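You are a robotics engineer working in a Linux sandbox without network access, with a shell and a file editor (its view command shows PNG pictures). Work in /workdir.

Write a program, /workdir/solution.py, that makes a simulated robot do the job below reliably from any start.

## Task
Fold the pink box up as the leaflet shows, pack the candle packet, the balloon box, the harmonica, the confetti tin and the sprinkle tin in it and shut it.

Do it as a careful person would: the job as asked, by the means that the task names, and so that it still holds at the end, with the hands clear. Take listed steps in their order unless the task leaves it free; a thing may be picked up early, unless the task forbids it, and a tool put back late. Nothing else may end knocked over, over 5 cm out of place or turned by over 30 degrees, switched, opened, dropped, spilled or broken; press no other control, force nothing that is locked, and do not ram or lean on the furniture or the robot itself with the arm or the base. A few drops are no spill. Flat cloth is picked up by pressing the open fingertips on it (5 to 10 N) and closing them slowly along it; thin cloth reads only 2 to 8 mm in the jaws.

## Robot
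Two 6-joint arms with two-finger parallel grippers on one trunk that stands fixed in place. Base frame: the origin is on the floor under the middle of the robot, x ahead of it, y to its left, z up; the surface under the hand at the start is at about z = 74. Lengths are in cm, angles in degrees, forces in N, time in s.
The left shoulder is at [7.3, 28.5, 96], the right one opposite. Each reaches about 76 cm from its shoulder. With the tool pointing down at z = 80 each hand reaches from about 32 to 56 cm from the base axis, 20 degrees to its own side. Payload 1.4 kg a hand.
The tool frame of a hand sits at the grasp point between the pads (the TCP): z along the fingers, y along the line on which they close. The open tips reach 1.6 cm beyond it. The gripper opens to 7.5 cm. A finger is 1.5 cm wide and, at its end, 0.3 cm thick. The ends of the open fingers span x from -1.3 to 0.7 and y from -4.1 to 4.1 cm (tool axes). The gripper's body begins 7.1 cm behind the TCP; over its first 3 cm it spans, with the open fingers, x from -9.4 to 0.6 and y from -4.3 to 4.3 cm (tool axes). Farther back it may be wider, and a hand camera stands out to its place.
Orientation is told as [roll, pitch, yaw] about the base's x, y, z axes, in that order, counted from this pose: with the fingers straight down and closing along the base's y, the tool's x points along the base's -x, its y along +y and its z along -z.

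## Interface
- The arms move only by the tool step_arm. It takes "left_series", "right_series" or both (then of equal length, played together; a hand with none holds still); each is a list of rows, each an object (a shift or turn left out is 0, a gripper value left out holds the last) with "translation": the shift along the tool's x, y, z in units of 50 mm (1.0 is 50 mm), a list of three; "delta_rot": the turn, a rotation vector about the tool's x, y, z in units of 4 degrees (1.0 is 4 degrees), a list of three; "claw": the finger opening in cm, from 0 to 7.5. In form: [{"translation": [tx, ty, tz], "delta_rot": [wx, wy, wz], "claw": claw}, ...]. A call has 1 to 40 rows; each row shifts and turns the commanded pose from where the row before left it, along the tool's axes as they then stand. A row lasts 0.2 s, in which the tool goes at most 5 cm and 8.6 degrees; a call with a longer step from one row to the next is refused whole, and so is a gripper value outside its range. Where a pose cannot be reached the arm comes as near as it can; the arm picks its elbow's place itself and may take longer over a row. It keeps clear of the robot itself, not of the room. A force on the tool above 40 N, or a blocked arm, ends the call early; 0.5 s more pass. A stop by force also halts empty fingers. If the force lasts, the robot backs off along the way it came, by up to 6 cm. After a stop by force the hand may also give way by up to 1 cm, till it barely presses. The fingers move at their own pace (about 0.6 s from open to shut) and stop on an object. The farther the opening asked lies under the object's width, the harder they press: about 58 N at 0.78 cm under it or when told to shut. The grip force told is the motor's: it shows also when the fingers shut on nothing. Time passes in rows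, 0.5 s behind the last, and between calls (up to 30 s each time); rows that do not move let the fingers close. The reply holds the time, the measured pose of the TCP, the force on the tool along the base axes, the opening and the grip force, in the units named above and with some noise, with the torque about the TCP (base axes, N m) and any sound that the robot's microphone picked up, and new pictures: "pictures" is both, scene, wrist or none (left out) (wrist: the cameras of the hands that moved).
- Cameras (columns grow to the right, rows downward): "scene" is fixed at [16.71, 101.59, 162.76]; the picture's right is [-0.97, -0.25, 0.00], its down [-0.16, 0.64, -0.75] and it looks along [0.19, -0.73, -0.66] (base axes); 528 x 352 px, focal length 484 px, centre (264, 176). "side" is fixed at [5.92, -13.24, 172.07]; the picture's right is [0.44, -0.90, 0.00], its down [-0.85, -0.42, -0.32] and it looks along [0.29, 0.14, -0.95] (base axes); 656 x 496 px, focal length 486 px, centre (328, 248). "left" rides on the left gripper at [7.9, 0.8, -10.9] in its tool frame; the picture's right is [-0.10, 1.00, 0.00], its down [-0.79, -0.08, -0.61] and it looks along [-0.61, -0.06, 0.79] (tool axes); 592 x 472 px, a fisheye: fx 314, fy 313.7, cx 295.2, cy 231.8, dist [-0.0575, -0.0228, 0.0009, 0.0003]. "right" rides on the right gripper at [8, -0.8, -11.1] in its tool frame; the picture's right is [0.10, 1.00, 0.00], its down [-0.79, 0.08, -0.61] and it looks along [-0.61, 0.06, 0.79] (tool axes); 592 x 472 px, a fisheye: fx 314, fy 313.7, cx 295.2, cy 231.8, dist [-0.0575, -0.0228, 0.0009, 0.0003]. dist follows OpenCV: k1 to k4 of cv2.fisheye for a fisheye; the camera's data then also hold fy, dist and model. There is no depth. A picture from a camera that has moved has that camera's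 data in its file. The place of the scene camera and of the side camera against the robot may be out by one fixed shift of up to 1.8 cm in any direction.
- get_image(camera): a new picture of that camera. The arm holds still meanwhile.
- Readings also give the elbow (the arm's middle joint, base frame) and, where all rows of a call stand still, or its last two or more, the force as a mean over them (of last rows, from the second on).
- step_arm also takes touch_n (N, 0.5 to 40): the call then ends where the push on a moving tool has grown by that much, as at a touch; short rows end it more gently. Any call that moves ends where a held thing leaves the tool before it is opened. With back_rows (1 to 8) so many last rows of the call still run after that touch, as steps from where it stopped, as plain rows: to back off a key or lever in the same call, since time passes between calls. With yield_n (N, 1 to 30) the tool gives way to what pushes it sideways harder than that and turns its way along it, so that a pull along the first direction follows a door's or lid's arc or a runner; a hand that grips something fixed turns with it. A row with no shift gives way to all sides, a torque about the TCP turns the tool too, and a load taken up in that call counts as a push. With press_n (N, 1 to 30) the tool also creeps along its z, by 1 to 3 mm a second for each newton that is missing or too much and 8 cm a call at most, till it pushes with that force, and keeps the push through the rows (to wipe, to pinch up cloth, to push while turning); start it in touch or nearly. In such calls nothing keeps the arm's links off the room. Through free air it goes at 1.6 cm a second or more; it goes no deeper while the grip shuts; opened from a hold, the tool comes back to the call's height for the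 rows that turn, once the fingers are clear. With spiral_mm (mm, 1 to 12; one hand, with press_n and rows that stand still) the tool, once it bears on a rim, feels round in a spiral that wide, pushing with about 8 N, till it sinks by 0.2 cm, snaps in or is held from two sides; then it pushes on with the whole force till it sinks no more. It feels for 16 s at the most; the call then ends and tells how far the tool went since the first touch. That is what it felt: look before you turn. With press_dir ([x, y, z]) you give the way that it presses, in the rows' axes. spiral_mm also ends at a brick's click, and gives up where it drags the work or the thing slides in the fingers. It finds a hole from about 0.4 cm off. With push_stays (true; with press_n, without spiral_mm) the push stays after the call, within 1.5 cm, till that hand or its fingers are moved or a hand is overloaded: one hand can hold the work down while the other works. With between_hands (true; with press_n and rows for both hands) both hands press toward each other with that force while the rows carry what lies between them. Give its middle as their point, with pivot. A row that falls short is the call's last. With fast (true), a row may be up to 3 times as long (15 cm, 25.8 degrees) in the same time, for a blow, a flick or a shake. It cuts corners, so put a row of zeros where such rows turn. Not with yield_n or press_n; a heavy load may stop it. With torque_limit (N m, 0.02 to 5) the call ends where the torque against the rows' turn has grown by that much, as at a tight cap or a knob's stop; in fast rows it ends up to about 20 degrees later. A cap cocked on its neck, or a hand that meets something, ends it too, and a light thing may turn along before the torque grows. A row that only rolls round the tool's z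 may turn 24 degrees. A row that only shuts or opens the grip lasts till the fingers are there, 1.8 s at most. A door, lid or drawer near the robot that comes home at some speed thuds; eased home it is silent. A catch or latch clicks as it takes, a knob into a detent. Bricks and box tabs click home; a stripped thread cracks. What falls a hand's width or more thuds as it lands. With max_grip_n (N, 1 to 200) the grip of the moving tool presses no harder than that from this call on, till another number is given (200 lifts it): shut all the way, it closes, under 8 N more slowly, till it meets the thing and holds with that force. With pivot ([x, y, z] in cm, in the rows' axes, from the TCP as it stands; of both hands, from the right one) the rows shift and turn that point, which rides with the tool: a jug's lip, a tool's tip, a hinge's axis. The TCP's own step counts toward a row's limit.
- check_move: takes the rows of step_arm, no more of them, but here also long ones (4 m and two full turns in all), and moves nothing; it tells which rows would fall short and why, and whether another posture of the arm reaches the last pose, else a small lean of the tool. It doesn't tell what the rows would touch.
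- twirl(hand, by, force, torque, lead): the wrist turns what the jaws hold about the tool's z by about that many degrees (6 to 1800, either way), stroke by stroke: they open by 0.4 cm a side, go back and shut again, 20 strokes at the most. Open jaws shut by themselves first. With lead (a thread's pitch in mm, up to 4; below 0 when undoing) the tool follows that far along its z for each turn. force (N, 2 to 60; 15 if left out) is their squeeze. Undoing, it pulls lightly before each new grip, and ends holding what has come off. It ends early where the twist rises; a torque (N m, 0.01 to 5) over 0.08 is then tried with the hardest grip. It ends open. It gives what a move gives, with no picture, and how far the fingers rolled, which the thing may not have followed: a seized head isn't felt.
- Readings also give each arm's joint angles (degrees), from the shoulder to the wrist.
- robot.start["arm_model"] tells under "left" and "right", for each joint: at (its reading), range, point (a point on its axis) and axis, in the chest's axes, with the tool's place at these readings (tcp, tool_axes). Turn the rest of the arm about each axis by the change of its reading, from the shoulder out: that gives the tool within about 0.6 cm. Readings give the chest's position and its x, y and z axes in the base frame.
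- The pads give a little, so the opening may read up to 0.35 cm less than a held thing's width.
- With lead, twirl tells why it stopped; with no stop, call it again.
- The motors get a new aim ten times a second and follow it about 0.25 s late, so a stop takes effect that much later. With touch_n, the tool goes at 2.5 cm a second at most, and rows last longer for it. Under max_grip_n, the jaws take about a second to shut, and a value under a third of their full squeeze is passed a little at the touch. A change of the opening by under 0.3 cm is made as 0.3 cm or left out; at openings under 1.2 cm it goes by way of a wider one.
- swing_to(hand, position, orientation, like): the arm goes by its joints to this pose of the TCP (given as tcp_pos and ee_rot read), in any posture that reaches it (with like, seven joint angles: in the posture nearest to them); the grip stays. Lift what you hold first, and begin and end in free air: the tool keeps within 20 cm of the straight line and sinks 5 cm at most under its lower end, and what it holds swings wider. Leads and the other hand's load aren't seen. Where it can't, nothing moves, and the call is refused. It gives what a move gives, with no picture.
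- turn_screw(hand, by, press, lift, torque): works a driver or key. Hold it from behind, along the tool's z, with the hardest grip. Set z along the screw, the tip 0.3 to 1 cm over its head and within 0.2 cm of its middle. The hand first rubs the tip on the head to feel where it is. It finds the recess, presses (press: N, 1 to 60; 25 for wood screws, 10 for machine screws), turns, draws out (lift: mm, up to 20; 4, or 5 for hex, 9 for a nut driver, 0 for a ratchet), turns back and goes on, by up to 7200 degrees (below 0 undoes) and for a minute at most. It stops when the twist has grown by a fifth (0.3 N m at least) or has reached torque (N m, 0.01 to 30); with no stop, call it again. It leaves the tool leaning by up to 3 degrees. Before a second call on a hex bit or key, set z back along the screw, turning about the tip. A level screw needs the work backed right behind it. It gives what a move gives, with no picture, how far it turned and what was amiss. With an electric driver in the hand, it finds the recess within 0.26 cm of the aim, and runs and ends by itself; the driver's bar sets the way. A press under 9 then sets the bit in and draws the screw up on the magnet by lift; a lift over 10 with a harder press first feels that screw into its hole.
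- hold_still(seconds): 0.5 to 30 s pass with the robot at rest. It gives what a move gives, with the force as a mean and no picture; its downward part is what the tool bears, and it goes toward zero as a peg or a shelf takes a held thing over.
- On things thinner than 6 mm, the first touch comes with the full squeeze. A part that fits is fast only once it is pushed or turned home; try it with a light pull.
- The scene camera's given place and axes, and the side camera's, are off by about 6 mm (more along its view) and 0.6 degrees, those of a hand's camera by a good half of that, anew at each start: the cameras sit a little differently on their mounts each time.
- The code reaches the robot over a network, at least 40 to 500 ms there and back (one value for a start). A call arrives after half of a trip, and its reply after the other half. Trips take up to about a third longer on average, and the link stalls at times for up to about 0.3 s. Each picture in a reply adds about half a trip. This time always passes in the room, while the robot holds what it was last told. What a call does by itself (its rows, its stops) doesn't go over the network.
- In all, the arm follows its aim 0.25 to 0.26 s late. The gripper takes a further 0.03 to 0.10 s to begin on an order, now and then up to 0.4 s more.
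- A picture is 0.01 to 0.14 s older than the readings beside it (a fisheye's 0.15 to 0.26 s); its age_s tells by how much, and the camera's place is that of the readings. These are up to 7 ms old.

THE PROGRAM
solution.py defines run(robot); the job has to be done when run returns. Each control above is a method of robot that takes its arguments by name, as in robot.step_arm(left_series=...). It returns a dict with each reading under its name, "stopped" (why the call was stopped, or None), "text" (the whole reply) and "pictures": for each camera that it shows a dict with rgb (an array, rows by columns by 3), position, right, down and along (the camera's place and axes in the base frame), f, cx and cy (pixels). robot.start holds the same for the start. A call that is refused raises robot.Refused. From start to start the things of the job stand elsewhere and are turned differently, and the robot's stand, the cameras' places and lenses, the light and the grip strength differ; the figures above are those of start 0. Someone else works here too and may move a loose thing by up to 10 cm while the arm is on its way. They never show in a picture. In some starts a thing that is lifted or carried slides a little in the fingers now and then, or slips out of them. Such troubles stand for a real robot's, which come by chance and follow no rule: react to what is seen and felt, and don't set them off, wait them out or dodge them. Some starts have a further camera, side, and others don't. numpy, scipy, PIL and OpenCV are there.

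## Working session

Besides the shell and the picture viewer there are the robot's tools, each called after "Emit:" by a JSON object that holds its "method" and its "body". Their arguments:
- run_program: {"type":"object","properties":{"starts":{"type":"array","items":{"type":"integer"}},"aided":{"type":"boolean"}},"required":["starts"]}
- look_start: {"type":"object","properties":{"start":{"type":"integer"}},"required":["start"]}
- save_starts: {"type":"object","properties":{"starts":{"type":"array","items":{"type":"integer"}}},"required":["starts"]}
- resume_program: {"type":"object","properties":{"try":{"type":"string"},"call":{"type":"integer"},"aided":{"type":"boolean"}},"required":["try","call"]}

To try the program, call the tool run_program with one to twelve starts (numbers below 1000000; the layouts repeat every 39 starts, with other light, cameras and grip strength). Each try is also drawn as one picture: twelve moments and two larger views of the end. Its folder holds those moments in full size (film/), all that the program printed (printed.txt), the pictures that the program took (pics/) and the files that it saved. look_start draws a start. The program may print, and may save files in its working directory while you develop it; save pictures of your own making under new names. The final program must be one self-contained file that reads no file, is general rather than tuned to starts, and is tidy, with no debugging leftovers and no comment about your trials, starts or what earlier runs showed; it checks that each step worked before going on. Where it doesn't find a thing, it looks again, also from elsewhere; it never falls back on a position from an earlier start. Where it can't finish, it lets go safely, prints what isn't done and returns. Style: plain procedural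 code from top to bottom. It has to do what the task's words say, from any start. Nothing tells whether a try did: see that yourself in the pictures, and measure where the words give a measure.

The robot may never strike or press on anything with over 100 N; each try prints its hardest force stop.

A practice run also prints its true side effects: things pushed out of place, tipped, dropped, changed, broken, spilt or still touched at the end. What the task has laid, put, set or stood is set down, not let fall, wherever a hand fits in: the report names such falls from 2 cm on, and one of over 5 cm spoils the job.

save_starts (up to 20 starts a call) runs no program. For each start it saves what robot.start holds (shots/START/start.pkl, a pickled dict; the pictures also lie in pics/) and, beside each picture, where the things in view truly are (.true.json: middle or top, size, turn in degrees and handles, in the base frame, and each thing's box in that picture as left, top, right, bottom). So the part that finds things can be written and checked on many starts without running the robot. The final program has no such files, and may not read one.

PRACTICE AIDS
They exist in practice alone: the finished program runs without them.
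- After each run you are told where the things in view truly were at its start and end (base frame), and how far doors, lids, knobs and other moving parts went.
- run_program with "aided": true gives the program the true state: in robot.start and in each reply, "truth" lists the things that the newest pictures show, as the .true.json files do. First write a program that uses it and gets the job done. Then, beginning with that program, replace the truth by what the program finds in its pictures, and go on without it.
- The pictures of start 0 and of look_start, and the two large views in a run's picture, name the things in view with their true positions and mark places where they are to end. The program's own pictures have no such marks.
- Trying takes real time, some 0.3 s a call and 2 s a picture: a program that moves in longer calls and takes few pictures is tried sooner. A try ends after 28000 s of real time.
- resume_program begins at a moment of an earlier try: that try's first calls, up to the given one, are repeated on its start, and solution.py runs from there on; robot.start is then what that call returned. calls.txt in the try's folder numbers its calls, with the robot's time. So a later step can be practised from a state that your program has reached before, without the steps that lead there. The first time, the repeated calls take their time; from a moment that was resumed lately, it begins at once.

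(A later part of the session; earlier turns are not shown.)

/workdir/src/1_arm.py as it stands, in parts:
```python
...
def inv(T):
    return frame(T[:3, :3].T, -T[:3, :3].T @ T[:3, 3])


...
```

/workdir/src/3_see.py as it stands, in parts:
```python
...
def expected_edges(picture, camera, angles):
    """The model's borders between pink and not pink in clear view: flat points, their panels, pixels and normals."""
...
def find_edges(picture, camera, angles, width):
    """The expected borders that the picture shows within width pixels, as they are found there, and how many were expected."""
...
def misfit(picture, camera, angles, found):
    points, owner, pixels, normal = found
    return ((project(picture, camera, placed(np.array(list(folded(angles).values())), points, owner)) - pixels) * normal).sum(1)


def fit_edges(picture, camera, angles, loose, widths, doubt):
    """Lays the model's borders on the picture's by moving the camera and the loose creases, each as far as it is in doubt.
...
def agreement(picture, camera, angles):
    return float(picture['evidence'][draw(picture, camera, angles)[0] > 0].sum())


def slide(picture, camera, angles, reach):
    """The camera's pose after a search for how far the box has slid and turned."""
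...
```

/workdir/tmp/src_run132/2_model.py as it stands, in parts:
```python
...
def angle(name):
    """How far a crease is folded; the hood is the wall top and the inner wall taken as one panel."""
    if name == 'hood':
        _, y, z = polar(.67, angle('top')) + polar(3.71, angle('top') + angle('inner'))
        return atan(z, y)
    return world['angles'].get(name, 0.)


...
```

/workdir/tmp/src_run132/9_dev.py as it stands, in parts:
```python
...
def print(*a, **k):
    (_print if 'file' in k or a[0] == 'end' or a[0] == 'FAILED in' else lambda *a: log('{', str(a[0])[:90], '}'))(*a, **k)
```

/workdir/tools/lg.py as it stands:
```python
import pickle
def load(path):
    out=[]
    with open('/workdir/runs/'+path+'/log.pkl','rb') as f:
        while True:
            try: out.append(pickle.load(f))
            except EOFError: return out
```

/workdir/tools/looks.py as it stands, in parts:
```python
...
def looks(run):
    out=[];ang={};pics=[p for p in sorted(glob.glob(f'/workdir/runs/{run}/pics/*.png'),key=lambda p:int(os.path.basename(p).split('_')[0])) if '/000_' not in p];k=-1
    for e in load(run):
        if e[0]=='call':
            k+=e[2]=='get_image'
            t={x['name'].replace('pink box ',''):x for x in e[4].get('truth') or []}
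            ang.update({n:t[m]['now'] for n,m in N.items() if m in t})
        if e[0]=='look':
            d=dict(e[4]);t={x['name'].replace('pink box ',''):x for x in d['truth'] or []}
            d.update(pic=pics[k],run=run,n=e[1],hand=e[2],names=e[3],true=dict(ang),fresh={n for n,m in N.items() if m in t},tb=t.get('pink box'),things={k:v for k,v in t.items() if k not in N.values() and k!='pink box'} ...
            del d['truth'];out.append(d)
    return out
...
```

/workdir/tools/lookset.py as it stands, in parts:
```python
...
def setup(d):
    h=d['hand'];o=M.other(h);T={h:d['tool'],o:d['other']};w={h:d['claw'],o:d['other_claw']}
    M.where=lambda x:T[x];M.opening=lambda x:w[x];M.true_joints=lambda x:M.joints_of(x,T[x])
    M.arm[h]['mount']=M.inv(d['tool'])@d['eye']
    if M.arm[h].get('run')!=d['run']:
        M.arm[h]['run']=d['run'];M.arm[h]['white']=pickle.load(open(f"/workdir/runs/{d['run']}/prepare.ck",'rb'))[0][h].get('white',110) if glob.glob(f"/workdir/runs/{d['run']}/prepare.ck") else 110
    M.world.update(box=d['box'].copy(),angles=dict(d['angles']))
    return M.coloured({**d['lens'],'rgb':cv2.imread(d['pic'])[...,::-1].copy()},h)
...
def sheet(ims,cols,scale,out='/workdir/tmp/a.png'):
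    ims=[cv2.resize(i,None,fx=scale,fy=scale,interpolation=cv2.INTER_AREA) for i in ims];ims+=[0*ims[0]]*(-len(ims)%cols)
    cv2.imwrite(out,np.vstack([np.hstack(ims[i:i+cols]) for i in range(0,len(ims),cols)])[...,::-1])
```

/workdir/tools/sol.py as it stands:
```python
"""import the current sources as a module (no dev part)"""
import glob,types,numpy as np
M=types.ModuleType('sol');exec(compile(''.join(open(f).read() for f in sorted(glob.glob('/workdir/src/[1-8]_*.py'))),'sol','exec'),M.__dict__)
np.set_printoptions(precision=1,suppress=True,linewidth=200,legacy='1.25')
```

```bash
cd /workdir && cat src/2_model.py && sed -n 1,399p src/3_see.py
```

```text
# ---------------------------------------------------------------- the box

THICK = .26
WALL = 3.92


def mirrored(half):
    return half + [(-x, y) for x, y in half[::-1]]


# Each panel of the flat blank: the panel it hangs on, a point and the direction of its crease, its outline.
PANELS = {
    'base': (None, (0, 0), (1, 0), mirrored([(9.65, -6.65), (9.65, 6.65)])),
    'front': ('base', (0, -6.65), (-1, 0), mirrored([(9.75, -6.65), (9.75, -10.57)])),
    'top': ('front', (0, -10.57), (-1, 0), mirrored([(9.35, -10.57), (9.35, -11.24)])),
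    'inner': ('top', (0, -11.24), (-1, 0),
              mirrored([(9.34, -11.24), (9.06, -14.92), (7.05, -14.92), (6.85, -15.23), (3.76, -15.23), (3.56, -14.92)])),
    'back': ('base', (0, 6.65), (1, 0), mirrored([(9.59, 6.65), (9.59, 10.57)])),
    'lid': ('back', (0, 10.57), (1, 0), mirrored([(9.2, 10.57), (9.2, 22.89)])),
    'flap': ('lid', (0, 22.89), (1, 0), mirrored([(8.6, 22.89), (7.46, 25.88)]))}
for sx, end in ((-1, 'L'), (1, 'R')):
    for name, parent, point, axis, outline in (
            ('side', 'base', (sx * 9.65, 0), (0, -sx), [(9.65, -6.33), (13.52, -6.33), (13.52, 6.33), (9.65, 6.33)]),
            ('front ear', 'side' + end, (sx * 11.6, -6.33), (-1, 0),
             [(9.95, -6.33), (9.95, -11.33), (12.35, -11.33), (13.33, -9.36), (13.33, -6.33)]),
            ('back ear', 'side' + end, (sx * 11.6, 6.33), (1, 0),
             [(9.92, 6.33), (13.33, 6.33), (13.33, 8.94), (12.33, 10.94), (9.92, 10.94)]),
            ('wing', 'lid', (sx * 9.22, 17.5), (0, -sx),
             [(9.2, 11.05), (10.3, 11.6), (11.42, 12.94), (12.22, 14.6), (12.22, 21.), (9.2, 22.17)])):
        PANELS[name + end] = (parent, point, axis, [(sx * x, y) for x, y in outline])


LOCKED = {'front': 89, 'top': 90, 'inner': 89, 'sideL': 89, 'sideR': 89, 'front earL': 90, 'front earR': 90}


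def angle(name):
    """How far a crease is folded; the hood is the wall top and the inner wall taken as one panel."""
    if name == 'hood':
        _, y, z = polar(.67, angle('top')) + polar(3.71, angle('top') + angle('inner'))
        return atan(z, y)
    return world['angles'].get(name, 0.)


def folded(angles):
    """For each panel the pose that takes it from the flat blank to its place, in the box's frame."""
    poses = {'base': np.eye(4)}
    for name, (parent, point, axis, _) in list(PANELS.items())[1:]:
        pivot = (*point, THICK / 2)
        poses[name] = poses[parent] @ at(turn(np.array([*axis, 0]) * angles.get(name, 0.)), pivot, pivot)
    return poses


def crease(name, along=0.):
    """Frame of a crease: x along it, y out along the unfolded panel, z toward the inside."""
    parent, point, axis, _ = PANELS['top' if name == 'hood' else name]
    axes = np.c_[[*axis, 0.], [-axis[1], axis[0], 0], [0, 0, 1]]
    return world['box'] @ folded(world['angles'])[parent] @ frame(axes, [*point, THICK / 2]) @ frame(p=[along, 0, 0])


def polar(radius, degrees, off=0.):
    """A point of a crease's cross-section; off is its distance from the outer face of a panel at that angle."""
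    return np.array([0, radius * cos(degrees) + off * sin(degrees), radius * sin(degrees) - off * cos(degrees)])


def outline_points(outline, spacing):
    """Points round an outline, anticlockwise, its corners among them."""
    corners = np.array(outline)
    if cv2.contourArea(corners.astype(np.float32), oriented=True) < 0:
        corners = corners[::-1]
    return np.concatenate([np.linspace(a, b, max(1, int(np.linalg.norm(b - a) / spacing)), endpoint=False)
                           for a, b in zip(corners, np.roll(corners, -1, 0))])


def at_height(points, z):
    return np.c_[points, np.full(len(points), z)]


def panel_at(points):
    """The number of the panel at points of the flat blank, or -1."""
    cells = np.clip(20 * points[:, :2] + 600.5, 0, 1199).astype(int)
    return PLAN[cells[:, 1], cells[:, 0]]


def placed(poses, points, owner):
    """Points of the flat blank, each taken along with its panel."""
    return np.einsum('nij,n...j->n...i', poses[owner, :3], np.insert(points, 3, 1, -1))


def make_strips():
    """The narrow faces all round the panels, and the two slots, cut into short strips: corners, normal and panel of each."""
    strips = []
    for k, (_, _, _, outline) in enumerate(PANELS.values()):
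        rim = outline_points(outline, .45)
        for a, b in zip(rim, np.roll(rim, -1, 0)):
            normal = np.array([b[1] - a[1], a[0] - b[0], 0]) / np.linalg.norm(b - a)
            strips.append(([(*a, 0), (*b, 0), (*b, THICK), (*a, THICK)], normal, k))
    for sx in (-1, 1):
        quads = [[(x, -5.75), (x + .365, -5.75), (x + .365, -6.2), (x, -6.2)] for x in np.linspace(3.5, 7.15, 10, endpoint=False)]
        for quad in quads + [np.roll(quads[k], 1, 0) for k in (0, 0, -1, -1)]:
            strips.append((at_height(np.array(quad) * [sx, 1], THICK), (0, 0, 1), 0))
    return map(np.array, zip(*strips))


PLAN = np.full((1200, 1200), -1, np.int16)
for number, panel in enumerate(PANELS.values()):
    cv2.fillPoly(PLAN, [np.round(20 * np.array(panel[3]) + 600).astype(np.int32)], number)
STRIPS, FACING, OWNER = make_strips()
TUCKED = (FACING[:, 2] > 0) | np.isin(OWNER, [k for k, name in enumerate(PANELS) if name.startswith('front ear')])
CUT = (panel_at(STRIPS.mean(1) + .08 * FACING) < 0) | (FACING[:, 2] > 0)


def card_points(box=None):
    """Points all over the box as it now stands."""
    points = []
    for name, T in folded(world['angles']).items():
        rim = outline_points(PANELS[name][3], 1.2)
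        shares = (1, .66, .33) if name == 'lid' else (1,)
        points += [put(T, at_height(rim.mean(0) + s * (rim - rim.mean(0)), THICK)) for s in shares]
    return put(world['box'] if box is None else box, np.concatenate(points))


# ---------------------------------------------------------------- seeing

SEEN_TIPS = np.array([[.62, -3.9, 1.55], [.62, 3.9, 1.55]])
DOUBT = (1, 1, .2, .6, .6, 3)        # how far the camera may be from where it is thought to be, against the box
MIDWAY = np.array([0, 20, 95, 65, 90, 0.])      # a posture in which the fingers are read about right
USUAL_ERROR = (0, 0, .6, 0, 0, 0, 0, .15, 0, 0, 0, 0, 0, 0, -.2)      # joints, camera's place and axes, shoulder's place
ERROR_SPREAD = (.5, .5, .5, 2.5, 2, 2.5, .22, .22, .55, .3, .3, .3, .2, .2, .2)
TEAL = np.array([.77, 1., .955])
AROUND = np.array([(cos(a), sin(a)) for a in np.arange(0, 360, 11.25)])
MAP_CORNER, MAP_SIZE = np.array([10., -48.]), (72, 110)


def project(picture, camera, points):
    x, y, z = np.moveaxis(put(inv(camera), points), -1, 0)
    if picture.get('model') == 'fisheye':
        radius = np.hypot(x, y) + 1e-9
        t = np.minimum(np.arctan2(radius, z), 1.45)
        scale = t * np.polyval([*picture['dist'][::-1], 1], t * t) / radius
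    else:
        scale = 1 / np.maximum(z, 1e-3)
    return np.stack([picture['cx'] + picture['f'] * x * scale,
                     picture['cy'] + picture.get('fy', picture['f']) * y * scale], -1)


def camera_of(picture):
    u, _, v = np.linalg.svd(np.array([picture['right'], picture['down'], picture['along']], float).T)
    return frame(u @ v, picture['position'])


def eye(hand):
    return where(hand) @ arm[hand]['mount']


def coloured(picture, hand):
    """Adds to a picture how pink it is and its hues: red and blue against green, and the brightness against the table's."""
    smooth = cv2.GaussianBlur(picture['rgb'].astype(np.float32), (0, 0), .8) + 4
    teal = (smooth[..., 1] > 1.13 * smooth[..., 0]) & (smooth[..., 1] > 45)
    if teal.mean() > .08:
        arm[hand]['white'] = np.median(smooth[teal], 0) / TEAL
    red, green, blue = np.moveaxis(smooth / arm[hand].get('white', 110), -1, 0)
    picture = {**picture, 'pink': 110 * (red - green), 'teal': teal.astype(np.float32),
               'hues': np.dstack([np.log(red / green), np.log(blue / green), (red + green + blue) / 3]).astype(np.float32)}
    picture['clear'] = clear_view(picture, hand)
    rosy = np.minimum(picture['hues'][..., 0] - .19, picture['hues'][..., 1] + .13)
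    picture['evidence'] = np.clip(rosy / .08, -1, 1) * picture['clear']
    picture['soft'] = cv2.GaussianBlur(picture['evidence'], (0, 0), 3)
    return picture


def take(hand):
    return coloured(robot.get_image(camera=hand)['pictures'][hand], hand)


def from_above(picture, camera, image, z, step):
    """An image of a picture laid onto the level z; its rows run along x and its columns along y."""
    x, y = np.meshgrid(*(np.arange(a, a + size, step) for a, size in zip(MAP_CORNER, MAP_SIZE)), indexing='ij')
    pixels = project(picture, camera, np.dstack([x, y, np.full(x.shape, z)])).astype(np.float32)
    return cv2.remap(image, pixels, None, cv2.INTER_LINEAR)


def clear_view(picture, hand):
    """Where a picture shows the scene, and not the robot's hands or the dark round the lens."""
    rows, columns = np.indices(picture['pink'].shape)
    mask = (np.hypot(columns - picture['cx'], rows - picture['cy']) < 285).astype(np.uint8)
    finger = np.array([(.65, 0, 1.8), (.65, .35, 1.7), (.65, 2.7, -5.6), (.65, 2.3, -7.8), (-4.3, 0, -4.8)]) + [0, opening(hand) / 2, 0]
    body = np.array([(.65, 0, -6.2), (.65, 4.2, -6.2), (.65, 4.2, -9.3), (.65, 2.3, -11.5), (.65, -2.3, -11.5)])
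    parts = [put(where(hand), part * [1, side, 1]) for part in (finger, body) for side in (1, -1)]
    tips = [(-.5, side * (opening(other(hand)) / 2 + y), z) for side in (1, -1) for y, z in ((.3, .5), (1, -2), (1.5, -5))]
    ball = np.concatenate([np.roll(at_height(AROUND, 0), k, 1) for k in range(3)])
    for centre, radius in zip(np.r_[balls(other(hand), true_joints(other(hand))), put(where(other(hand)), tips)],
                              np.r_[RADII + .6, [1.3, 2.2, 3.2] * 2]):
        if put(inv(eye(hand)), centre)[2] > radius / 2:
            parts.append(centre + radius * ball)
    for part in parts:
        cv2.fillPoly(mask, [cv2.convexHull(project(picture, eye(hand), part).astype(np.int32))], 0)
    return cv2.erode(mask, np.ones((7, 7), np.uint8))


def draw(picture, camera, angles):
    """The model as a camera in the box's frame sees it: where it is pink, and the pixels and visibility of its strips."""
    poses = np.array(list(folded(angles).values()))
    corners = placed(poses, STRIPS, OWNER)
    pixels, middle = project(picture, camera, corners), corners.mean(1)
    facing = (np.einsum('nij,nj->ni', poses[OWNER, :3, :3], FACING) * (camera[:3, 3] - middle)).sum(1) > 0
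    visible = ~(TUCKED & (angles.get('inner', 0) > 80))
    mask, fixed = np.zeros(picture['pink'].shape, np.uint8), np.round(16 * pixels).astype(np.int32)
    for k, T in enumerate(poses):
        viewer, local = put(inv(T), camera[:3, 3]), put(inv(T), middle)
        share = (THICK / 2 - viewer[2]) / (local[:, 2] - viewer[2] + 1e-9)
        visible &= (share < 0) | (share > .985) | (panel_at(viewer + share[:, None] * (local - viewer)) != k)
        for corner in (0, 3):
            cv2.fillPoly(mask, [fixed[(OWNER == k) & (FACING[:, 2] == 0), corner]], 1, shift=4)
    for strip in fixed[CUT & facing & visible]:
        cv2.fillConvexPoly(mask, strip, 0, shift=4)
    return mask, pixels, visible


def expected_edges(picture, camera, angles):
    """The model's borders between pink and not pink in clear view: flat points, their panels, pixels and normals."""
    mask, pixels, visible = draw(picture, camera, angles)
    points, owner = np.r_[STRIPS[:, :2].mean(1), STRIPS[:, 2:].mean(1)], np.r_[OWNER, OWNER]
    ends = np.r_[pixels[:, :2], pixels[:, 2:]]
    pixels, tangent = ends.mean(1), ends[:, 1] - ends[:, 0]
    length = np.linalg.norm(tangent, axis=1)
    normal = tangent[:, ::-1] * [1, -1] / (length[:, None] + 1e-9)
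    ahead, behind = (sample(mask, pixels + d * normal, 0) for d in (1.6, -1.6))
    normal[ahead > behind] *= -1
    good = (ahead != behind) & (sample(mask, pixels + 3.2 * normal, 0) == 0) & (sample(picture['clear'], pixels, 0) > 0)
    good &= np.r_[visible, visible] & (length > 2)
    return points[good], owner[good], pixels[good], normal[good]


def sample(image, pixels, order=1):
    return map_coordinates(image, [pixels[..., 1], pixels[..., 0]], order=order)


def find_edges(picture, camera, angles, width):
    """The expected borders that the picture shows within width pixels, as they are found there, and how many were expected."""
    points, owner, pixels, normal = expected_edges(picture, camera, angles)
    steps = np.arange(-width - 3, width + 3.01, .5)
    across = pixels[:, None] + steps[None, :, None] * normal[:, None]
    value, sure = sample(picture['pink'], across), sample(picture['evidence'], across)
    drop = (value[:, :-4] - value[:, 4:])[:, 3:-3]
    edge = (sure[:, :-10] > -.25) & (np.minimum(sure[:, 8:-2], sure[:, 10:]) < -.1) & (drop > 5)
    edge[:, 1:-1] &= (drop[:, 1:-1] >= drop[:, :-2]) & (drop[:, 1:-1] >= drop[:, 2:])
    rank = (edge * np.minimum(drop, 15) / (1 + (steps[5:-5] / width) ** 2))[:, 1:-1]
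    i, k = np.arange(len(points)), rank.argmax(1) + 1
    bend = np.minimum(drop[i, k - 1] - 2 * drop[i, k] + drop[i, k + 1], -1e-3)
    offset = steps[k + 5] + .5 * np.clip(.5 * (drop[i, k - 1] - drop[i, k + 1]) / bend, -1, 1)
    good = rank.max(1, initial=0) > 0
    return (points[good], owner[good], (pixels + offset[:, None] * normal)[good], normal[good]), len(points)


def misfit(picture, camera, angles, found):
    points, owner, pixels, normal = found
    return ((project(picture, camera, placed(np.array(list(folded(angles).values())), points, owner)) - pixels) * normal).sum(1)


def fit_edges(picture, camera, angles, loose, widths, doubt):
    """Lays the model's borders on the picture's by moving the camera and the loose creases, each as far as it is in doubt.

    Returns the camera, the angles, the borders found, and how many of the expected ones fit and do not fit.
    """
    def state(x):
        R = rz(x[5]) @ turn([*x[3:5], 0]) @ camera[:3, :3]
        return frame(R, camera[:3, 3] + x[:3]), {**angles, **{name: angles.get(name, 0.) + by for name, by in zip(loose, x[6:])}}

    doubt = np.r_[doubt, list(loose.values())]
    x = np.zeros(len(doubt))
    for width in widths:
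        found, expected = find_edges(picture, *state(x), width)
        error = misfit(picture, *state(x), found)
        slopes = np.array([misfit(picture, *state(x + by), found) - error for by in np.eye(len(x)) / 50]).T * 50
        step = np.zeros(len(x))
        for _ in range(8):
            weight = 1 / (1 + ((error + slopes @ step) / max(1, width / 3)) ** 2) / max(3, width)
            step = -np.linalg.solve(slopes.T * weight @ slopes + np.diag(doubt ** -2.), slopes.T * weight @ error + x / doubt ** 2)
        x = x + step
    hits = np.sum(np.abs(error + slopes @ step) < 1.5)
    return *state(x), found, hits, expected - hits


def agreement(picture, camera, angles):
    return float(picture['evidence'][draw(picture, camera, angles)[0] > 0].sum())


def slide(picture, camera, angles, reach):
    """The camera's pose after a search for how far the box has slid and turned."""
    points, owner, _, normal = (part[::3] for part in expected_edges(picture, camera, angles))
    points = placed(np.array(list(folded(angles).values())), points, owner)
    steps = np.arange(-reach, reach + .1, .4)
    shifts, fits = np.array([(x, y, 0) for x in steps for y in steps]), []
    for yaw in 3.5 * steps:
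        pixels = project(picture, camera, points @ rz(yaw).T + shifts[:, None])
        score = np.minimum(sample(picture['soft'], pixels - 5 * normal, 0), -sample(picture['soft'], pixels + 5 * normal, 0)).clip(0).sum(1)
        score -= np.hypot(np.linalg.norm(shifts, axis=1), yaw / 4)
        fits.append((score.max(), inv(frame(rz(yaw), shifts[score.argmax()])) @ camera))
    return max(fits, key=lambda fit: fit[0])[1]


def scan(picture, camera, angles, names):
    """The angles, with those of one or two creases set as they agree best with the picture."""
    trials = [dict(zip(names, values)) for values in product(np.arange(0, 121, 4. * len(names)), repeat=len(names))]
    return {**angles, **max(trials, key=lambda trial: agreement(picture, camera, {**angles, **trial})
                            - 2 * sum(abs(a - angle(name)) for name, a in trial.items()))}


def fit_box(picture, camera, names, or_else):
    """Camera and angles, when the named creases may have been folded to any angle, and the counts of borders that fit and do not."""
    def add_fit(camera, angles, widths):
        camera, angles, _, hits, misses = fit_edges(picture, camera, angles, loose, widths, DOUBT)
        changes = {name: abs(a - angle(name)) for name, a in angles.items()}
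        surprise = .1 * sum(changes.pop(name) for name in names) + 15 * any(by > 20 for by in changes.values())
        fits.append((hits - .7 * misses + .02 * agreement(picture, camera, angles) - surprise, camera, angles))

    def best():
        return max(fits, key=lambda fit: fit[0])[1:]

    loose = {name: 20 if name in names else .3 if name in LOCKED and angle('inner') > 80 else 3
             for name in PANELS if name in names or abs(angle(name)) > 4}
    states, guesses, fits = [{**world['angles'], **angles} for angles in ({}, *or_else)], [], []
    if names:
        guesses = [scan(picture, camera, world['angles'], names[:2])] + [{**world['angles'], names[0]: a} for a in range(8, 100, 15)]
    for angles in states + guesses:
        add_fit(slide(picture, camera, angles, 3.2), angles, (8, 5, 3))
    for name in names:
        add_fit(best()[0], scan(picture, *best(), [name]), (5, 3, 3))
    for angles in states:
        add_fit(best()[0], angles, (5, 3, 3))
    camera, angles, _, hits, misses = fit_edges(picture, *best(), loose, (3, 3), DOUBT)
    return camera, angles, hits, misses


def look(hand, *names, or_else=()):
    """Finds anew where the box is and how far the named creases are folded; or_else lists other states that it may be in.

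    Where the picture is not as expected, the hand looks again from higher up and searches more widely. Returns the picture.
    """
    send()
    names, claw = ['top' if name == 'hood' else name for name in names], arm[hand]['claw']
    for again, least in enumerate((1.2, 1., .7)):
        if again:
            go(hand, above(hand, arm[hand]['aim'], 5), claw=7.5)
            send(rest=2)
        picture, boxes = take(hand), [world['box']]
        if again:
            boxes.append(match_box(picture, eye(hand), world['box'], range(-40, 41, 4))[1])
        camera, angles, hits, misses = max((fit_box(picture, inv(box) @ eye(hand), names, or_else) for box in boxes),
                                           key=lambda fit: fit[2] - .7 * fit[3])
        if hits > max(35, least * misses):
            break
    else:
        raise Trouble('the box does not look as it should')
    if again:
        go(hand, claw=claw, rows=3)
    tips, box = put(where(hand), [0, 0, 1.6]), eye(hand) @ inv(camera)
    box = at(rz(yaw_of(box)), tips, put(inv(box), tips))
    world.update(box=frame(box[:3, :3], [*box[:2, 3], TABLE]), angles=angles)
    return picture


def review(hand, *names, or_else=()):
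    """Looks at the whole box from above."""
    place = put(world['box'], [0, -2, 17])
    poses = [at(tool(bearing(hand, place), lean), place) for lean in range(0, 60, 4)]
    hover(hand, next((T for T in poses if ease(hand, T) > 6), poses[-1]), 7.5, height=0)
    wait(hand)
    return look(hand, *names, or_else=or_else)


def tip_pixels(picture, hand):
    """Where the tips of the open fingers show in their own camera."""
    bright, tips = cv2.GaussianBlur(picture['rgb'].astype(np.float32).max(2), (0, 0), .7), []
    for x, y in np.round(project(picture, arm[hand]['given mount'], SEEN_TIPS)).astype(int):
        patch = cv2.resize(bright[y - 24:y + 40, x - 32:x + 32], None, fx=4, fy=4, interpolation=cv2.INTER_CUBIC)
        dark = patch < (np.percentile(patch[200:], 15) + np.median(patch[:120])) / 2
        count, labels, stats, _ = cv2.connectedComponentsWithStats(dark.astype(np.uint8))
        if count < 2:
            return None
        v, u = np.nonzero(labels == 1 + stats[1:, 4].argmax())
        top = v < v.min() + 12
        tips.append([x - 32.5 + (u[top].mean() + .5) / 4, y - 24.5 + (v[top].mean() + .5) / 4])
    return np.array(tips)


def calibrate():
    """Fits the arms' errors, the cameras' mounts and the box's places to all survey pictures, bar one at odds with the rest."""
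    def unpack(x):
        arms = {}
        for hand, part in zip(HANDS, x[:30].reshape(2, 15)):
            base = part[12:] + (pose_of(hand, MIDWAY) - pose_of(hand, MIDWAY + part[:6]))[:3, 3]
            arms[hand] = part[:6], base, arm[hand]['given mount'] @ frame(turn(part[9:12]), part[6:9])
        return arms, [T @ frame(rz(yaw), [dx, dy, 0]) for T, (dx, dy, yaw) in zip(world['places'], x[30:].reshape(-1, 3))]

    def errors(x, shots):
        arms, places = unpack(x)
        parts = [(x[:30] - np.tile(USUAL_ERROR, 2)) / np.tile(ERROR_SPREAD, 2), x[30:] / 10]
        for hand in HANDS:
            if arm[hand]['tips']:
                parts.append((project(arm[hand]['lens'], arms[hand][2], SEEN_TIPS) - np.median(arm[hand]['tips'], 0)).ravel() / .7)
        for hand, place, q, points, pixels, normal in shots:
            offset, base, mount = arms[hand]
            camera = inv(places[place]) @ shift(pose_told(hand, q + offset), base) @ mount
            parts.append(((project(arm[hand]['lens'], camera, points) - pixels) * normal).sum(1) / 8)
        return np.concatenate(parts)

    def fit(shots):
        return least_squares(errors, np.zeros(30 + 3 * len(world['places'])), args=(shots,), ftol=1e-4)

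    shots = world['shots']
    best = fit(shots)
    if best.cost > 25 + 5 * len(shots) and len(shots) > 2:
        best = min((fit(shots[:k] + shots[k + 1:]) for k in range(len(shots))), key=lambda fit: fit.cost)
    arms, world['places'] = unpack(best.x)
    world['box'] = world['places'][-1]
    for hand in HANDS:
        a = arm[hand]
        q = joints_of(hand, a['aim']) - a['offset']
        a['offset'], a['base'], a['mount'] = arms[hand]
        a['aim'] = pose_of(hand, q + a['offset'])


VIEWS = [(2, 3, 14, 0, 0, 0), (0, 0, 9, 10, 25, 55), (3, 8, 10, 30, -25, -55),
         (0, -5, 8, 0, -25, 50), (2, 2, 9, 35, 20, -20), (-3, 3, 9, 5, 10, -65)]


def add_shot(hand, picture, q):
    """Lays the model on a picture taken at the joint readings q and calibrates with it; tells whether it fitted."""
    camera = inv(world['box']) @ pose_of(hand, q + arm[hand]['offset']) @ arm[hand]['mount']
    loose = {name: 2 for name in PANELS if abs(angle(name)) > 4}
    for rise, tilt in product((0, -2, 2), ((0, 0, 0), (4, 0, 0), (-4, 0, 0), (0, 4, 0), (0, -4, 0))):
        guess = slide(picture, frame(turn(tilt) @ camera[:3, :3], camera[:3, 3] + [0, 0, rise]), world['angles'], 4.)
        _, angles, (points, owner, pixels, normal), hits, misses = fit_edges(picture, guess, world['angles'], loose,
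                                                                             (20, 14, 8, 5, 3, 3), (1.5, 1.5, 1.5, 3, 3, 3))
        if hits > max(70, 2 * misses):
            points = placed(np.array(list(folded(angles).values())), points, owner)
            world['shots'].append((hand, len(world['places']) - 1, q, points[::2], pixels[::2], normal[::2]))
            calibrate()
            return True
    return False


def survey(hand, views=VIEWS):
    """Pictures the box from several postures and calibrates the arm on it; where too few pictures serve, also from higher up."""
    for higher in (0, 4, 8):
        for x, y, z, lean, tilt, spin in views:
            place = put(world['box'], [x, y, z + higher])
            out = (place - shoulder(hand)) * [1, 1, 0]
            place -= out * (1 - np.clip(np.linalg.norm(out), 28, 50 - higher) / np.linalg.norm(out))
            poses = [frame(tool(bearing(hand, place), more, tilt, spin), place) for more in range(lean, 60, 5)]
            pose = next((T for T in poses if ease(hand, T) > 6), None)
            if pose is None:
                continue
            route(hand, pose, 7.5)
            send(rest=2)
            picture = take(hand)
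            tips = tip_pixels(picture, hand)
            if tips is not None:
                arm[hand]['tips'].append(tips)
            add_shot(hand, picture, true_joints(hand) - arm[hand]['offset'])
        if sum(shot[0] == hand for shot in world['shots']) >= 4:
            break
    aside(hand)
    if sum(shot[0] == hand for shot in world['shots']) < 3:
        raise Trouble(f'the {hand} hand has not seen enough of the blank')


def overview(hand, x, y, lean):
    """A picture from high above a place."""
    place = np.array([x, y, TABLE + 19])
    poses = [at(tool(bearing(hand, place), more), place) for more in range(lean, 60, 4)]
    route(hand, next((T for T in poses if ease(hand, T) > 3), poses[0]), 7.5)
    send(rest=2)
    return take(hand)


def match_box(picture, camera, box, turns):
    """Lays the model, turned by each of some angles, over the picture; returns how well it fits at best and where."""
    step, half, fits = .5, 56, []
    seen = np.pad(from_above(picture, camera, picture['evidence'], TABLE, step), half)
    poses = folded(world['angles'])
    for by in turns:
        T, model = box @ frame(rz(by)), np.zeros((2 * half + 1, 2 * half + 1), np.uint8)
        for name, panel in PANELS.items():
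            rays = put(T @ poses[name], at_height(panel[3], THICK)) - camera[:3, 3]
            shadow = camera[:2, 3] + rays[:, :2] * (TABLE - camera[2, 3]) / np.minimum(rays[:, 2:], -3)
            cv2.fillPoly(model, [np.round((shadow - box[:2, 3]) / step + half).astype(np.int32)[:, ::-1]], 1)
        rim = cv2.dilate(model, np.ones((13, 13), np.uint8)) - model
        score = cv2.matchTemplate(seen, model.astype(np.float32) - rim, cv2.TM_CCORR) / (model.sum() + rim.sum())
        cell = np.unravel_index(score.argmax(), score.shape)
        fits.append((score.max(), frame(T[:3, :3], [*(MAP_CORNER + step * np.array(cell)), TABLE])))
    return max(fits, key=lambda fit: fit[0])


def find_blank():
    """Finds the flat blank roughly, and again from right above it."""
    box = frame(p=[44, 20, TABLE])
    for x, y in ((32, 20), (30, 32), (42, 5), (45, 35)):
        score, box = match_box(overview('left', x, y, 15), eye('left'), frame(p=box[:3, 3]), range(-80, 81, 4))
        if score > .3:
            picture = overview('left', max(25, box[0, 3] - 12), box[1, 3] + 4, 15)
            score, box = match_box(picture, eye('left'), frame(p=box[:3, 3]), range(-80, 81, 2))
        if score > .55:
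            world.update(box=box, places=[box])
            return
    raise Unfinished('finding the blank')


def begin():
    world.update(now=robot.start, heard='')
    for hand in HANDS:
        picture = robot.start['pictures'][hand]
        mount = inv(pose_told(hand, read_joints(hand))) @ camera_of(picture)
        arm[hand].update({'offset': np.zeros(6), 'way': np.zeros(6), 'claw': opening(hand), 'mount': mount, 'given mount': mount,
                          'tips': [], 'lens': {key: value for key, value in picture.items() if key != 'rgb'}})
    for hand in HANDS:
        sync(hand)
```

```bash
cd /workdir && export OMP_NUM_THREADS=1 OPENBLAS_NUM_THREADS=1 && python tools/w.py 139_start93 402 441 wR,beR,back,lid left | grep wR | cut -c1-120 ; echo; grep -A1 "^RAISE_BACK" runs/130_start56/trace.txt | cut -c1-300;  n=$(grep "^RAISE_BACK" runs/130_start56/trace.txt | awk '{print $2+0}'); python tools/w.py 130_start56 $n $((n+45)) wR,beR,back,lid left | grep wR | cut -c1-120
```

```text
403 wR=90 beR=0 back=-0 lid=0 @40.2,11.9/0 l-8.1,26.5,16.5 F0,0,0 w2.6  
412 wR=90 beR=0 back=0 lid=0 @40.2,11.9/0 l11.5,8.7,8.4 F1,-1,0 w0.0  
414 wR=90 beR=0 back=0 lid=-0 @40.2,11.9/0 l11.6,8.6,2.8 F0,0,-3 w0.0  
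415 wR=84 beR=0 back=0 lid=-0 @40.2,11.9/0 l11.9,8.5,2.8 F2,0,-4 w0.0  
416 wR=84 beR=0 back=0 lid=-0 @40.2,11.9/0 l12.0,8.5,2.8 F0,-2,-5 w0.0  
417 wR=83 beR=0 back=0 lid=-0 @40.2,11.9/0 l11.9,8.5,2.7 F-2,-2,-6 w0.0  
418 wR=80 beR=172 back=0 lid=-0 @40.2,11.9/0 l9.0,4.2,2.7 F5,0,-4 w0.0  
419 wR=84 beR=92 back=0 lid=-0 @40.2,11.9/0 l7.9,4.4,9.0 F0,0,1 w7.5  
437 wR=84 beR=92 lid=21 @40.1,11.8/1 l-0.4,2.9,13.5 F-2,-2,-1 w0.0  
440 wR=84 lid=6 @40.4,12.1/0  
441 wR=84 beR=92 back=40 lid=6 @40.4,12.1/0  

RAISE_BACK 418: carry(sideL) [423 sL=89 @40,12/0] hold_side [426 @40,12/-0] tuck_ear(R) [431 @40,12/-1] [438 beR=92] tuck_ear(L) [445 beL=92] lift_lid [447 e0.6] [453 back=10] stand_lid push_lid [455 @40,12/-0] [458 back=49(41) @40,13/-0 e1.0] free_side 
PLACE_BOX 459: carry(sideL) [462 @40,12/-0] [465 sL=90 @40,3/10] 
418 wR=92 beR=0 back=-0 lid=0 @41.9,14.1/-1 l-8.2,17.3,7.6 F0,1,0 w7.5  
424 wR=92 beR=0 back=-0 lid=0 @40.1,11.9/0 l-8.0,26.6,16.3 F-1,-1,0 w2.5  
430 wR=92 beR=0 back=0 lid=0 @40.3,11.9/-1 l11.2,8.7,8.4 F2,1,0 w0.0  
432 wR=92 beR=0 back=0 lid=-0 @40.3,11.9/-1 l11.2,8.4,2.7 F0,-1,-4 w0.0  
433 wR=88 beR=0 back=0 lid=-0 @40.3,11.9/-1 l11.3,8.4,2.6 F2,0,-3 w0.0  
434 wR=87 beR=0 back=0 lid=-0 @40.3,11.9/-1 l11.4,8.4,2.7 F2,0,-5 w0.0  
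435 wR=75 beR=0 back=0 lid=-0 @40.3,11.9/-1 l12.0,8.4,2.6 F1,-1,-6 w0.0  
436 wR=85 beR=172 back=0 lid=-0 @40.3,11.9/-1 l8.8,4.2,2.7 F6,0,-3 w0.0  
437 wR=92 beR=91 back=0 lid=-0 @40.3,11.9/-1 l7.6,4.3,9.0 F0,0,1 w7.5  
456 wR=92 beR=90 lid=21 @40.2,11.8/0 l-0.8,3.3,13.1 F1,-2,-1 w0.0  
459 wR=92 lid=6 @40.1,11.9/0  
460 wR=92 beR=90 back=41 lid=6 @40.1,11.9/0  
```

```bash
cd /workdir && cat tools/look_show.py tools/lookset.py tools/lg.py tools/sol.py; cat tmp/fb3.py | head -50
```

```text
"""look_show.py SCALE COLS idx.. : fitted borders (green fits, red misses)"""
import sys;sys.path.insert(0,'/workdir/tools')
from lookset import *
ims=[]
for i in sys.argv[3:]:
    d=D[int(i.rstrip('tr'))];p=setup(d);M.take=lambda h:p;M.send=lambda:None;keep={}
    if i.endswith('t'): cam,ang,*_=M.fit_edges(p,M.inv(tbox(d))@d['eye'],d['true'],{},(8,4,3),(1,1,.15,.5,.5,3))
    elif i.endswith('r'):
        r={r['i']:r for r in pickle.load(open('/workdir/tmp/look_res.pkl','rb'))}[int(i[:-1])];cam,ang,*_=M.fit_edges(p,M.inv(r['box'])@d['eye'],r['angles'],{},(4,3),(1,1,.2,.6,.6,3))
    else:
        f=M.fit_edges
        def spy(*a,**k):
            r=f(*a,**k);keep['r']=r;return r
        M.fit_edges=spy;M.look(d['hand'],*d['names']);M.fit_edges=f;cam,ang=keep['r'][:2]
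    im=cv2.resize((255*(p['rgb']/255)**.7).astype(np.uint8),None,fx=2,fy=2,interpolation=cv2.INTER_CUBIC)
    _,_,px,n=M.expected_edges(p,cam,ang);found,_=M.find_edges(p,cam,ang,5);e=M.misfit(p,cam,ang,found)
    for u in px:cv2.circle(im,tuple((2*u+1).astype(int)),2,(0,0,255),-1)
    for u,x,nn in zip(found[2],e,found[3]):cv2.circle(im,tuple((2*(u+x*nn)+1).astype(int)),2,(0,255,0) if abs(x)<1.5 else (255,255,0) if x>0 else (255,0,0),-1)
    cv2.putText(im,i,(5,30),0,1,(255,255,0),2);ims.append(im[:720])
sheet(ims,int(sys.argv[2]),float(sys.argv[1]))
"""set M up as it was at a logged look"""
import sys,pickle,glob;sys.path.insert(0,'/workdir/tools')
from sol import *
import cv2
D=pickle.load(open('/workdir/tmp/looks.pkl','rb'))
def setup(d):
    h=d['hand'];o=M.other(h);T={h:d['tool'],o:d['other']};w={h:d['claw'],o:d['other_claw']}
    M.where=lambda x:T[x];M.opening=lambda x:w[x];M.true_joints=lambda x:M.joints_of(x,T[x])
    M.arm[h]['mount']=M.inv(d['tool'])@d['eye']
    if M.arm[h].get('run')!=d['run']:
        M.arm[h]['run']=d['run'];M.arm[h]['white']=pickle.load(open(f"/workdir/runs/{d['run']}/prepare.ck",'rb'))[0][h].get('white',110) if glob.glob(f"/workdir/runs/{d['run']}/prepare.ck") else 110
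    M.world.update(box=d['box'].copy(),angles=dict(d['angles']))
    return M.coloured({**d['lens'],'rgb':cv2.imread(d['pic'])[...,::-1].copy()},h)
def tbox(d):
    b=d['tb'];return b and (np.eye(4) if d['gauge'] is None else d['gauge'])@M.frame(M.rz(b['yaw']),[*b['centre'][:2],74])
def sheet(ims,cols,scale,out='/workdir/tmp/a.png'):
    ims=[cv2.resize(i,None,fx=scale,fy=scale,interpolation=cv2.INTER_AREA) for i in ims];ims+=[0*ims[0]]*(-len(ims)%cols)
    cv2.imwrite(out,np.vstack([np.hstack(ims[i:i+cols]) for i in range(0,len(ims),cols)])[...,::-1])
import pickle
def load(path):
    out=[]
    with open('/workdir/runs/'+path+'/log.pkl','rb') as f:
        while True:
            try: out.append(pickle.load(f))
            except EOFError: return out
"""import the current sources as a module (no dev part)"""
import glob,types,numpy as np
M=types.ModuleType('sol');exec(compile(''.join(open(f).read() for f in sorted(glob.glob('/workdir/src/[1-8]_*.py'))),'sol','exec'),M.__dict__)
np.set_printoptions(precision=1,suppress=True,linewidth=200,legacy='1.25')
"""the real fit_box on the logged looks of chosen kinds"""
import sys; sys.path.insert(0,'/workdir/tools')
from lookset import *
from multiprocessing import Pool
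def one(i):
    d=D[i];p=setup(d);names=['top' if n=='hood' else n for n in d['names']];alt=d['or_else']
    if d['angles'].get('front')==87 and alt: alt=[{'front':48,'front earL':61,'front earR':61}];M.world['angles']['top']=45
    c,an,h,m=M.fit_box(p,M.inv(d['box'])@d['eye'],names,alt)
    keys=set(names)|({'front','inner','lid','back'} if alt else set());B=tbox(d);tips=M.put(d['tool'],[0,0,1.6])
    e=0 if B is None else np.linalg.norm((M.put(c@M.inv(d['eye']),tips)-M.put(M.inv(B),tips))[:2])
    return i,max([abs(an.get(n,0)-d['true'].get(n,0)) for n in keys]+[0]),e,h,m
if __name__=='__main__':
    I=[i for i,d in enumerate(D) if d['run']>='129' and d.get('real') and eval(sys.argv[1])]
    with Pool(2) as P:R=P.map(one,I,4)
    print('q',np.percentile([100*r[3]/(r[3]+r[4]) for r in R],[0,2,10,50]),len(R),np.percentile([r[1] for r in R],[50,90,99]),np.percentile([10*r[2] for r in R],[50,90,99]))
    for i,ea,e,h,m in R:
        if ea>12 or e>1 or h<1.2*m: print(f"{D[i]['run'][1:3]}/{D[i]['run'][9:]}:{D[i]['n']}{''.join(D[i]['names'])}({ea:.0f},{e:.1f},{h}/{m})",end=' ')
```

```bash
cd /workdir && export OMP_NUM_THREADS=1 OPENBLAS_NUM_THREADS=1 && cat tools/looks.py | head -30; cat > tmp/h1.py <<'E'
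"""logged look of a run: scores of the hypotheses, and a picture"""
import sys,pickle,glob;sys.path.insert(0,'/workdir/tools')
from lookset import *
from lg import load
run,n=sys.argv[1],int(sys.argv[2])
e=[e for e in load(run) if e[0]=='look' and e[1]==n][0]
d=dict(e[4],hand=e[2],names=e[3],run=run,pic=glob.glob(f'/workdir/runs/{run}/pics/{n:03d}_*.png')[0])
p=setup(d);cam0=M.inv(d['box'])@d['eye']
t={x['name'].replace('pink box ',''):x.get('now') for x in d['truth']};print({k:round(v) for k,v in t.items() if v is not None});print({k:round(v) for k,v in d['angles'].items()})
loose={k:3 for k in M.PANELS if abs(M.angle(k))>4};ims=[]
for alt in [{}]+list(d['or_else']):
    ang={**d['angles'],**alt}
    cam,ang,_,h,m=M.fit_edges(p,M.slide(p,cam0,ang,3.2),ang,loose,(8,5,3),M.DOUBT)
    print(alt,h,m,round(M.agreement(p,cam,ang)),{k:round(v) for k,v in ang.items()},(cam-cam0)[:3,3])
    im=cv2.resize((255*(p['rgb']/255)**.7).astype(np.uint8),None,fx=2,fy=2,interpolation=cv2.INTER_CUBIC)
    _,_,px,nn=M.expected_edges(p,cam,ang);found,_=M.find_edges(p,cam,ang,5);er=M.misfit(p,cam,ang,found)
    for u in px:cv2.circle(im,tuple((2*u+1).astype(int)),2,(0,0,255),-1)
    for u,x,k in zip(found[2],er,found[3]):cv2.circle(im,tuple((2*(u+x*k)+1).astype(int)),2,(0,255,0) if abs(x)<1.5 else (255,255,0),-1)
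    im[cv2.resize(p['clear'],None,fx=2,fy=2)==0]//=2
    ims.append(im[:800])
sheet(ims,2,.7)
E
python tmp/h1.py 139_start300 262
```

```text
"""dataset of look pictures with truth"""
import sys,glob,pickle,os;sys.path.insert(0,'/workdir/tools')
from lg import load
import numpy as np,cv2
N={'sideL':'left side','sideR':'right side','front earL':'left front ear','front earR':'right front ear','back earL':'left back ear','back earR':'right back ear','front':'front wall','top':'wall top','inner':'inner wall','back':'back wall','lid':'lid','flap':'lid flap','wingL':'left lid wing','wingR':'right lid wing'}
def looks(run):
    out=[];ang={};pics=[p for p in sorted(glob.glob(f'/workdir/runs/{run}/pics/*.png'),key=lambda p:int(os.path.basename(p).split('_')[0])) if '/000_' not in p];k=-1
    for e in load(run):
        if e[0]=='call':
            k+=e[2]=='get_image'
            t={x['name'].replace('pink box ',''):x for x in e[4].get('truth') or []}
            ang.update({n:t[m]['now'] for n,m in N.items() if m in t})
        if e[0]=='look':
            d=dict(e[4]);t={x['name'].replace('pink box ',''):x for x in d['truth'] or []}
            d.update(pic=pics[k],run=run,n=e[1],hand=e[2],names=e[3],true=dict(ang),fresh={n for n,m in N.items() if m in t},tb=t.get('pink box'),things={k:v for k,v in t.items() if k not in N.values() and k!='pink box'})
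            del d['truth'];out.append(d)
    return out
if __name__=='__main__':
    D=[]
    for r in sorted(glob.glob('/workdir/runs/11[6-9]_*')+glob.glob('/workdir/runs/1[2-9]?_*')):
        r=os.path.basename(r)
        if not os.path.exists(f'/workdir/runs/{r}/log.pkl'): continue
        L=looks(r);pics=sorted(glob.glob(f'/workdir/runs/{r}/pics/*.png'))
        assert all(d['hand'] in d['pic'] for d in L),r
        D+=L
    pickle.dump(D,open('/workdir/tmp/looks.pkl','wb'))Traceback (most recent call last):
  File "/workdir/tmp/h1.py", line 7, in <module>
    d=dict(e[4],hand=e[2],names=e[3],run=run,pic=glob.glob(f'/workdir/runs/{run}/pics/{n:03d}_*.png')[0])
                                                 ~~~~~~~~~~~~~~~~~~~~~~~~~~~~~~~~~~~~~~~~~~~~~~~~~~~~^^^
IndexError: list index out of range
```

View /workdir/tmp/a.png

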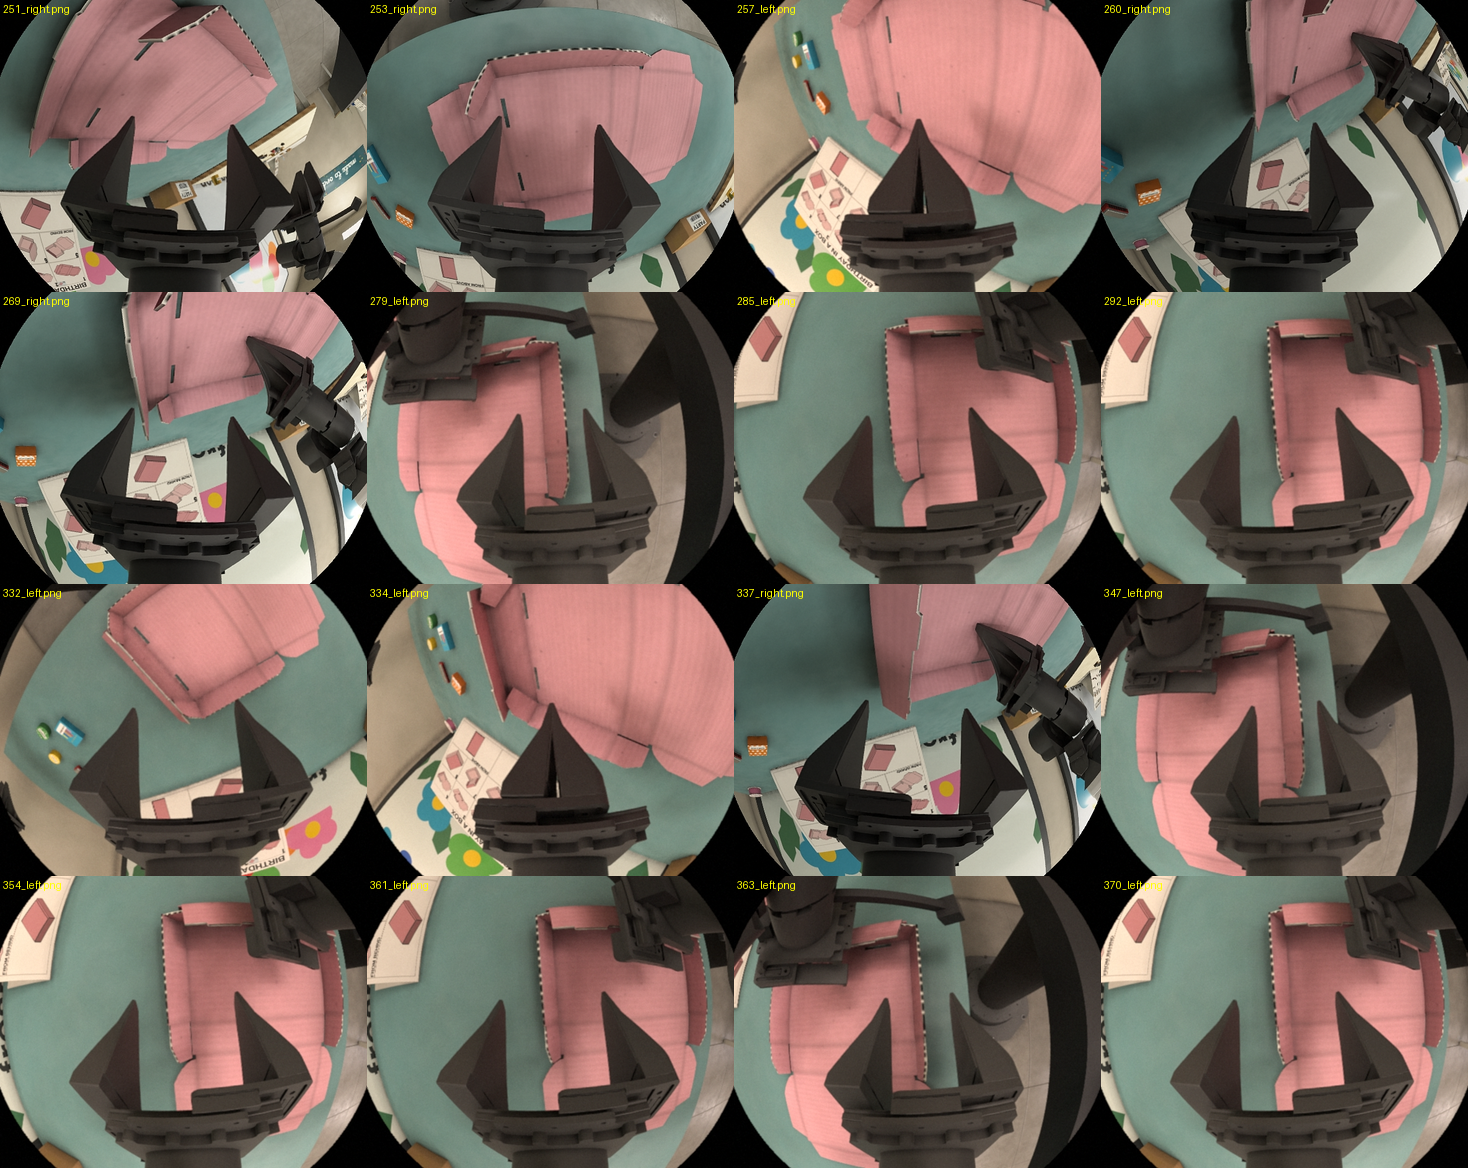

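```bash
cd /workdir && export OMP_NUM_THREADS=1 OPENBLAS_NUM_THREADS=1 && python - <<'E'
s=open('tmp/h1.py').read()
a=s.index("e=[e for");b=s.index("p=setup")
s=s[:a]+"from looks import looks\nd=[d for d in looks(run) if d['n']==n][0]\n"+s[b:]
s=s.replace("t={x['name'].replace('pink box ',''):x.get('now') for x in d['truth']};print({k:round(v) for k,v in t.items() if v is not None})","print({k:round(v) for k,v in d['true'].items()})")
open('tmp/h1.py','w').write(s)
E
python tmp/h1.py 139_start300 262
```

```text
{'sideL': 50, 'front earL': 105, 'front earR': 105, 'back earL': 0, 'front': 88, 'top': 49, 'inner': 1, 'back': 0, 'wingL': 0, 'lid': 0, 'sideR': 52, 'back earR': 0, 'flap': 0, 'wingR': 0}
{'sideL': 53, 'sideR': 54, 'front earL': 105, 'front earR': 105, 'top': 52, 'front': 87}
{} 172 71 33981 {'sideL': 53, 'sideR': 55, 'front earL': 105, 'front earR': 105, 'top': 50, 'front': 88} [ 0.3 -1.2  0.3]
{'front': 48, 'front earL': 61, 'front earR': 61} 141 55 32393 {'sideL': 53, 'sideR': 55, 'front earL': 61, 'front earR': 61, 'top': 52, 'front': 48} [ 0.5 -1.4  0.2]
```

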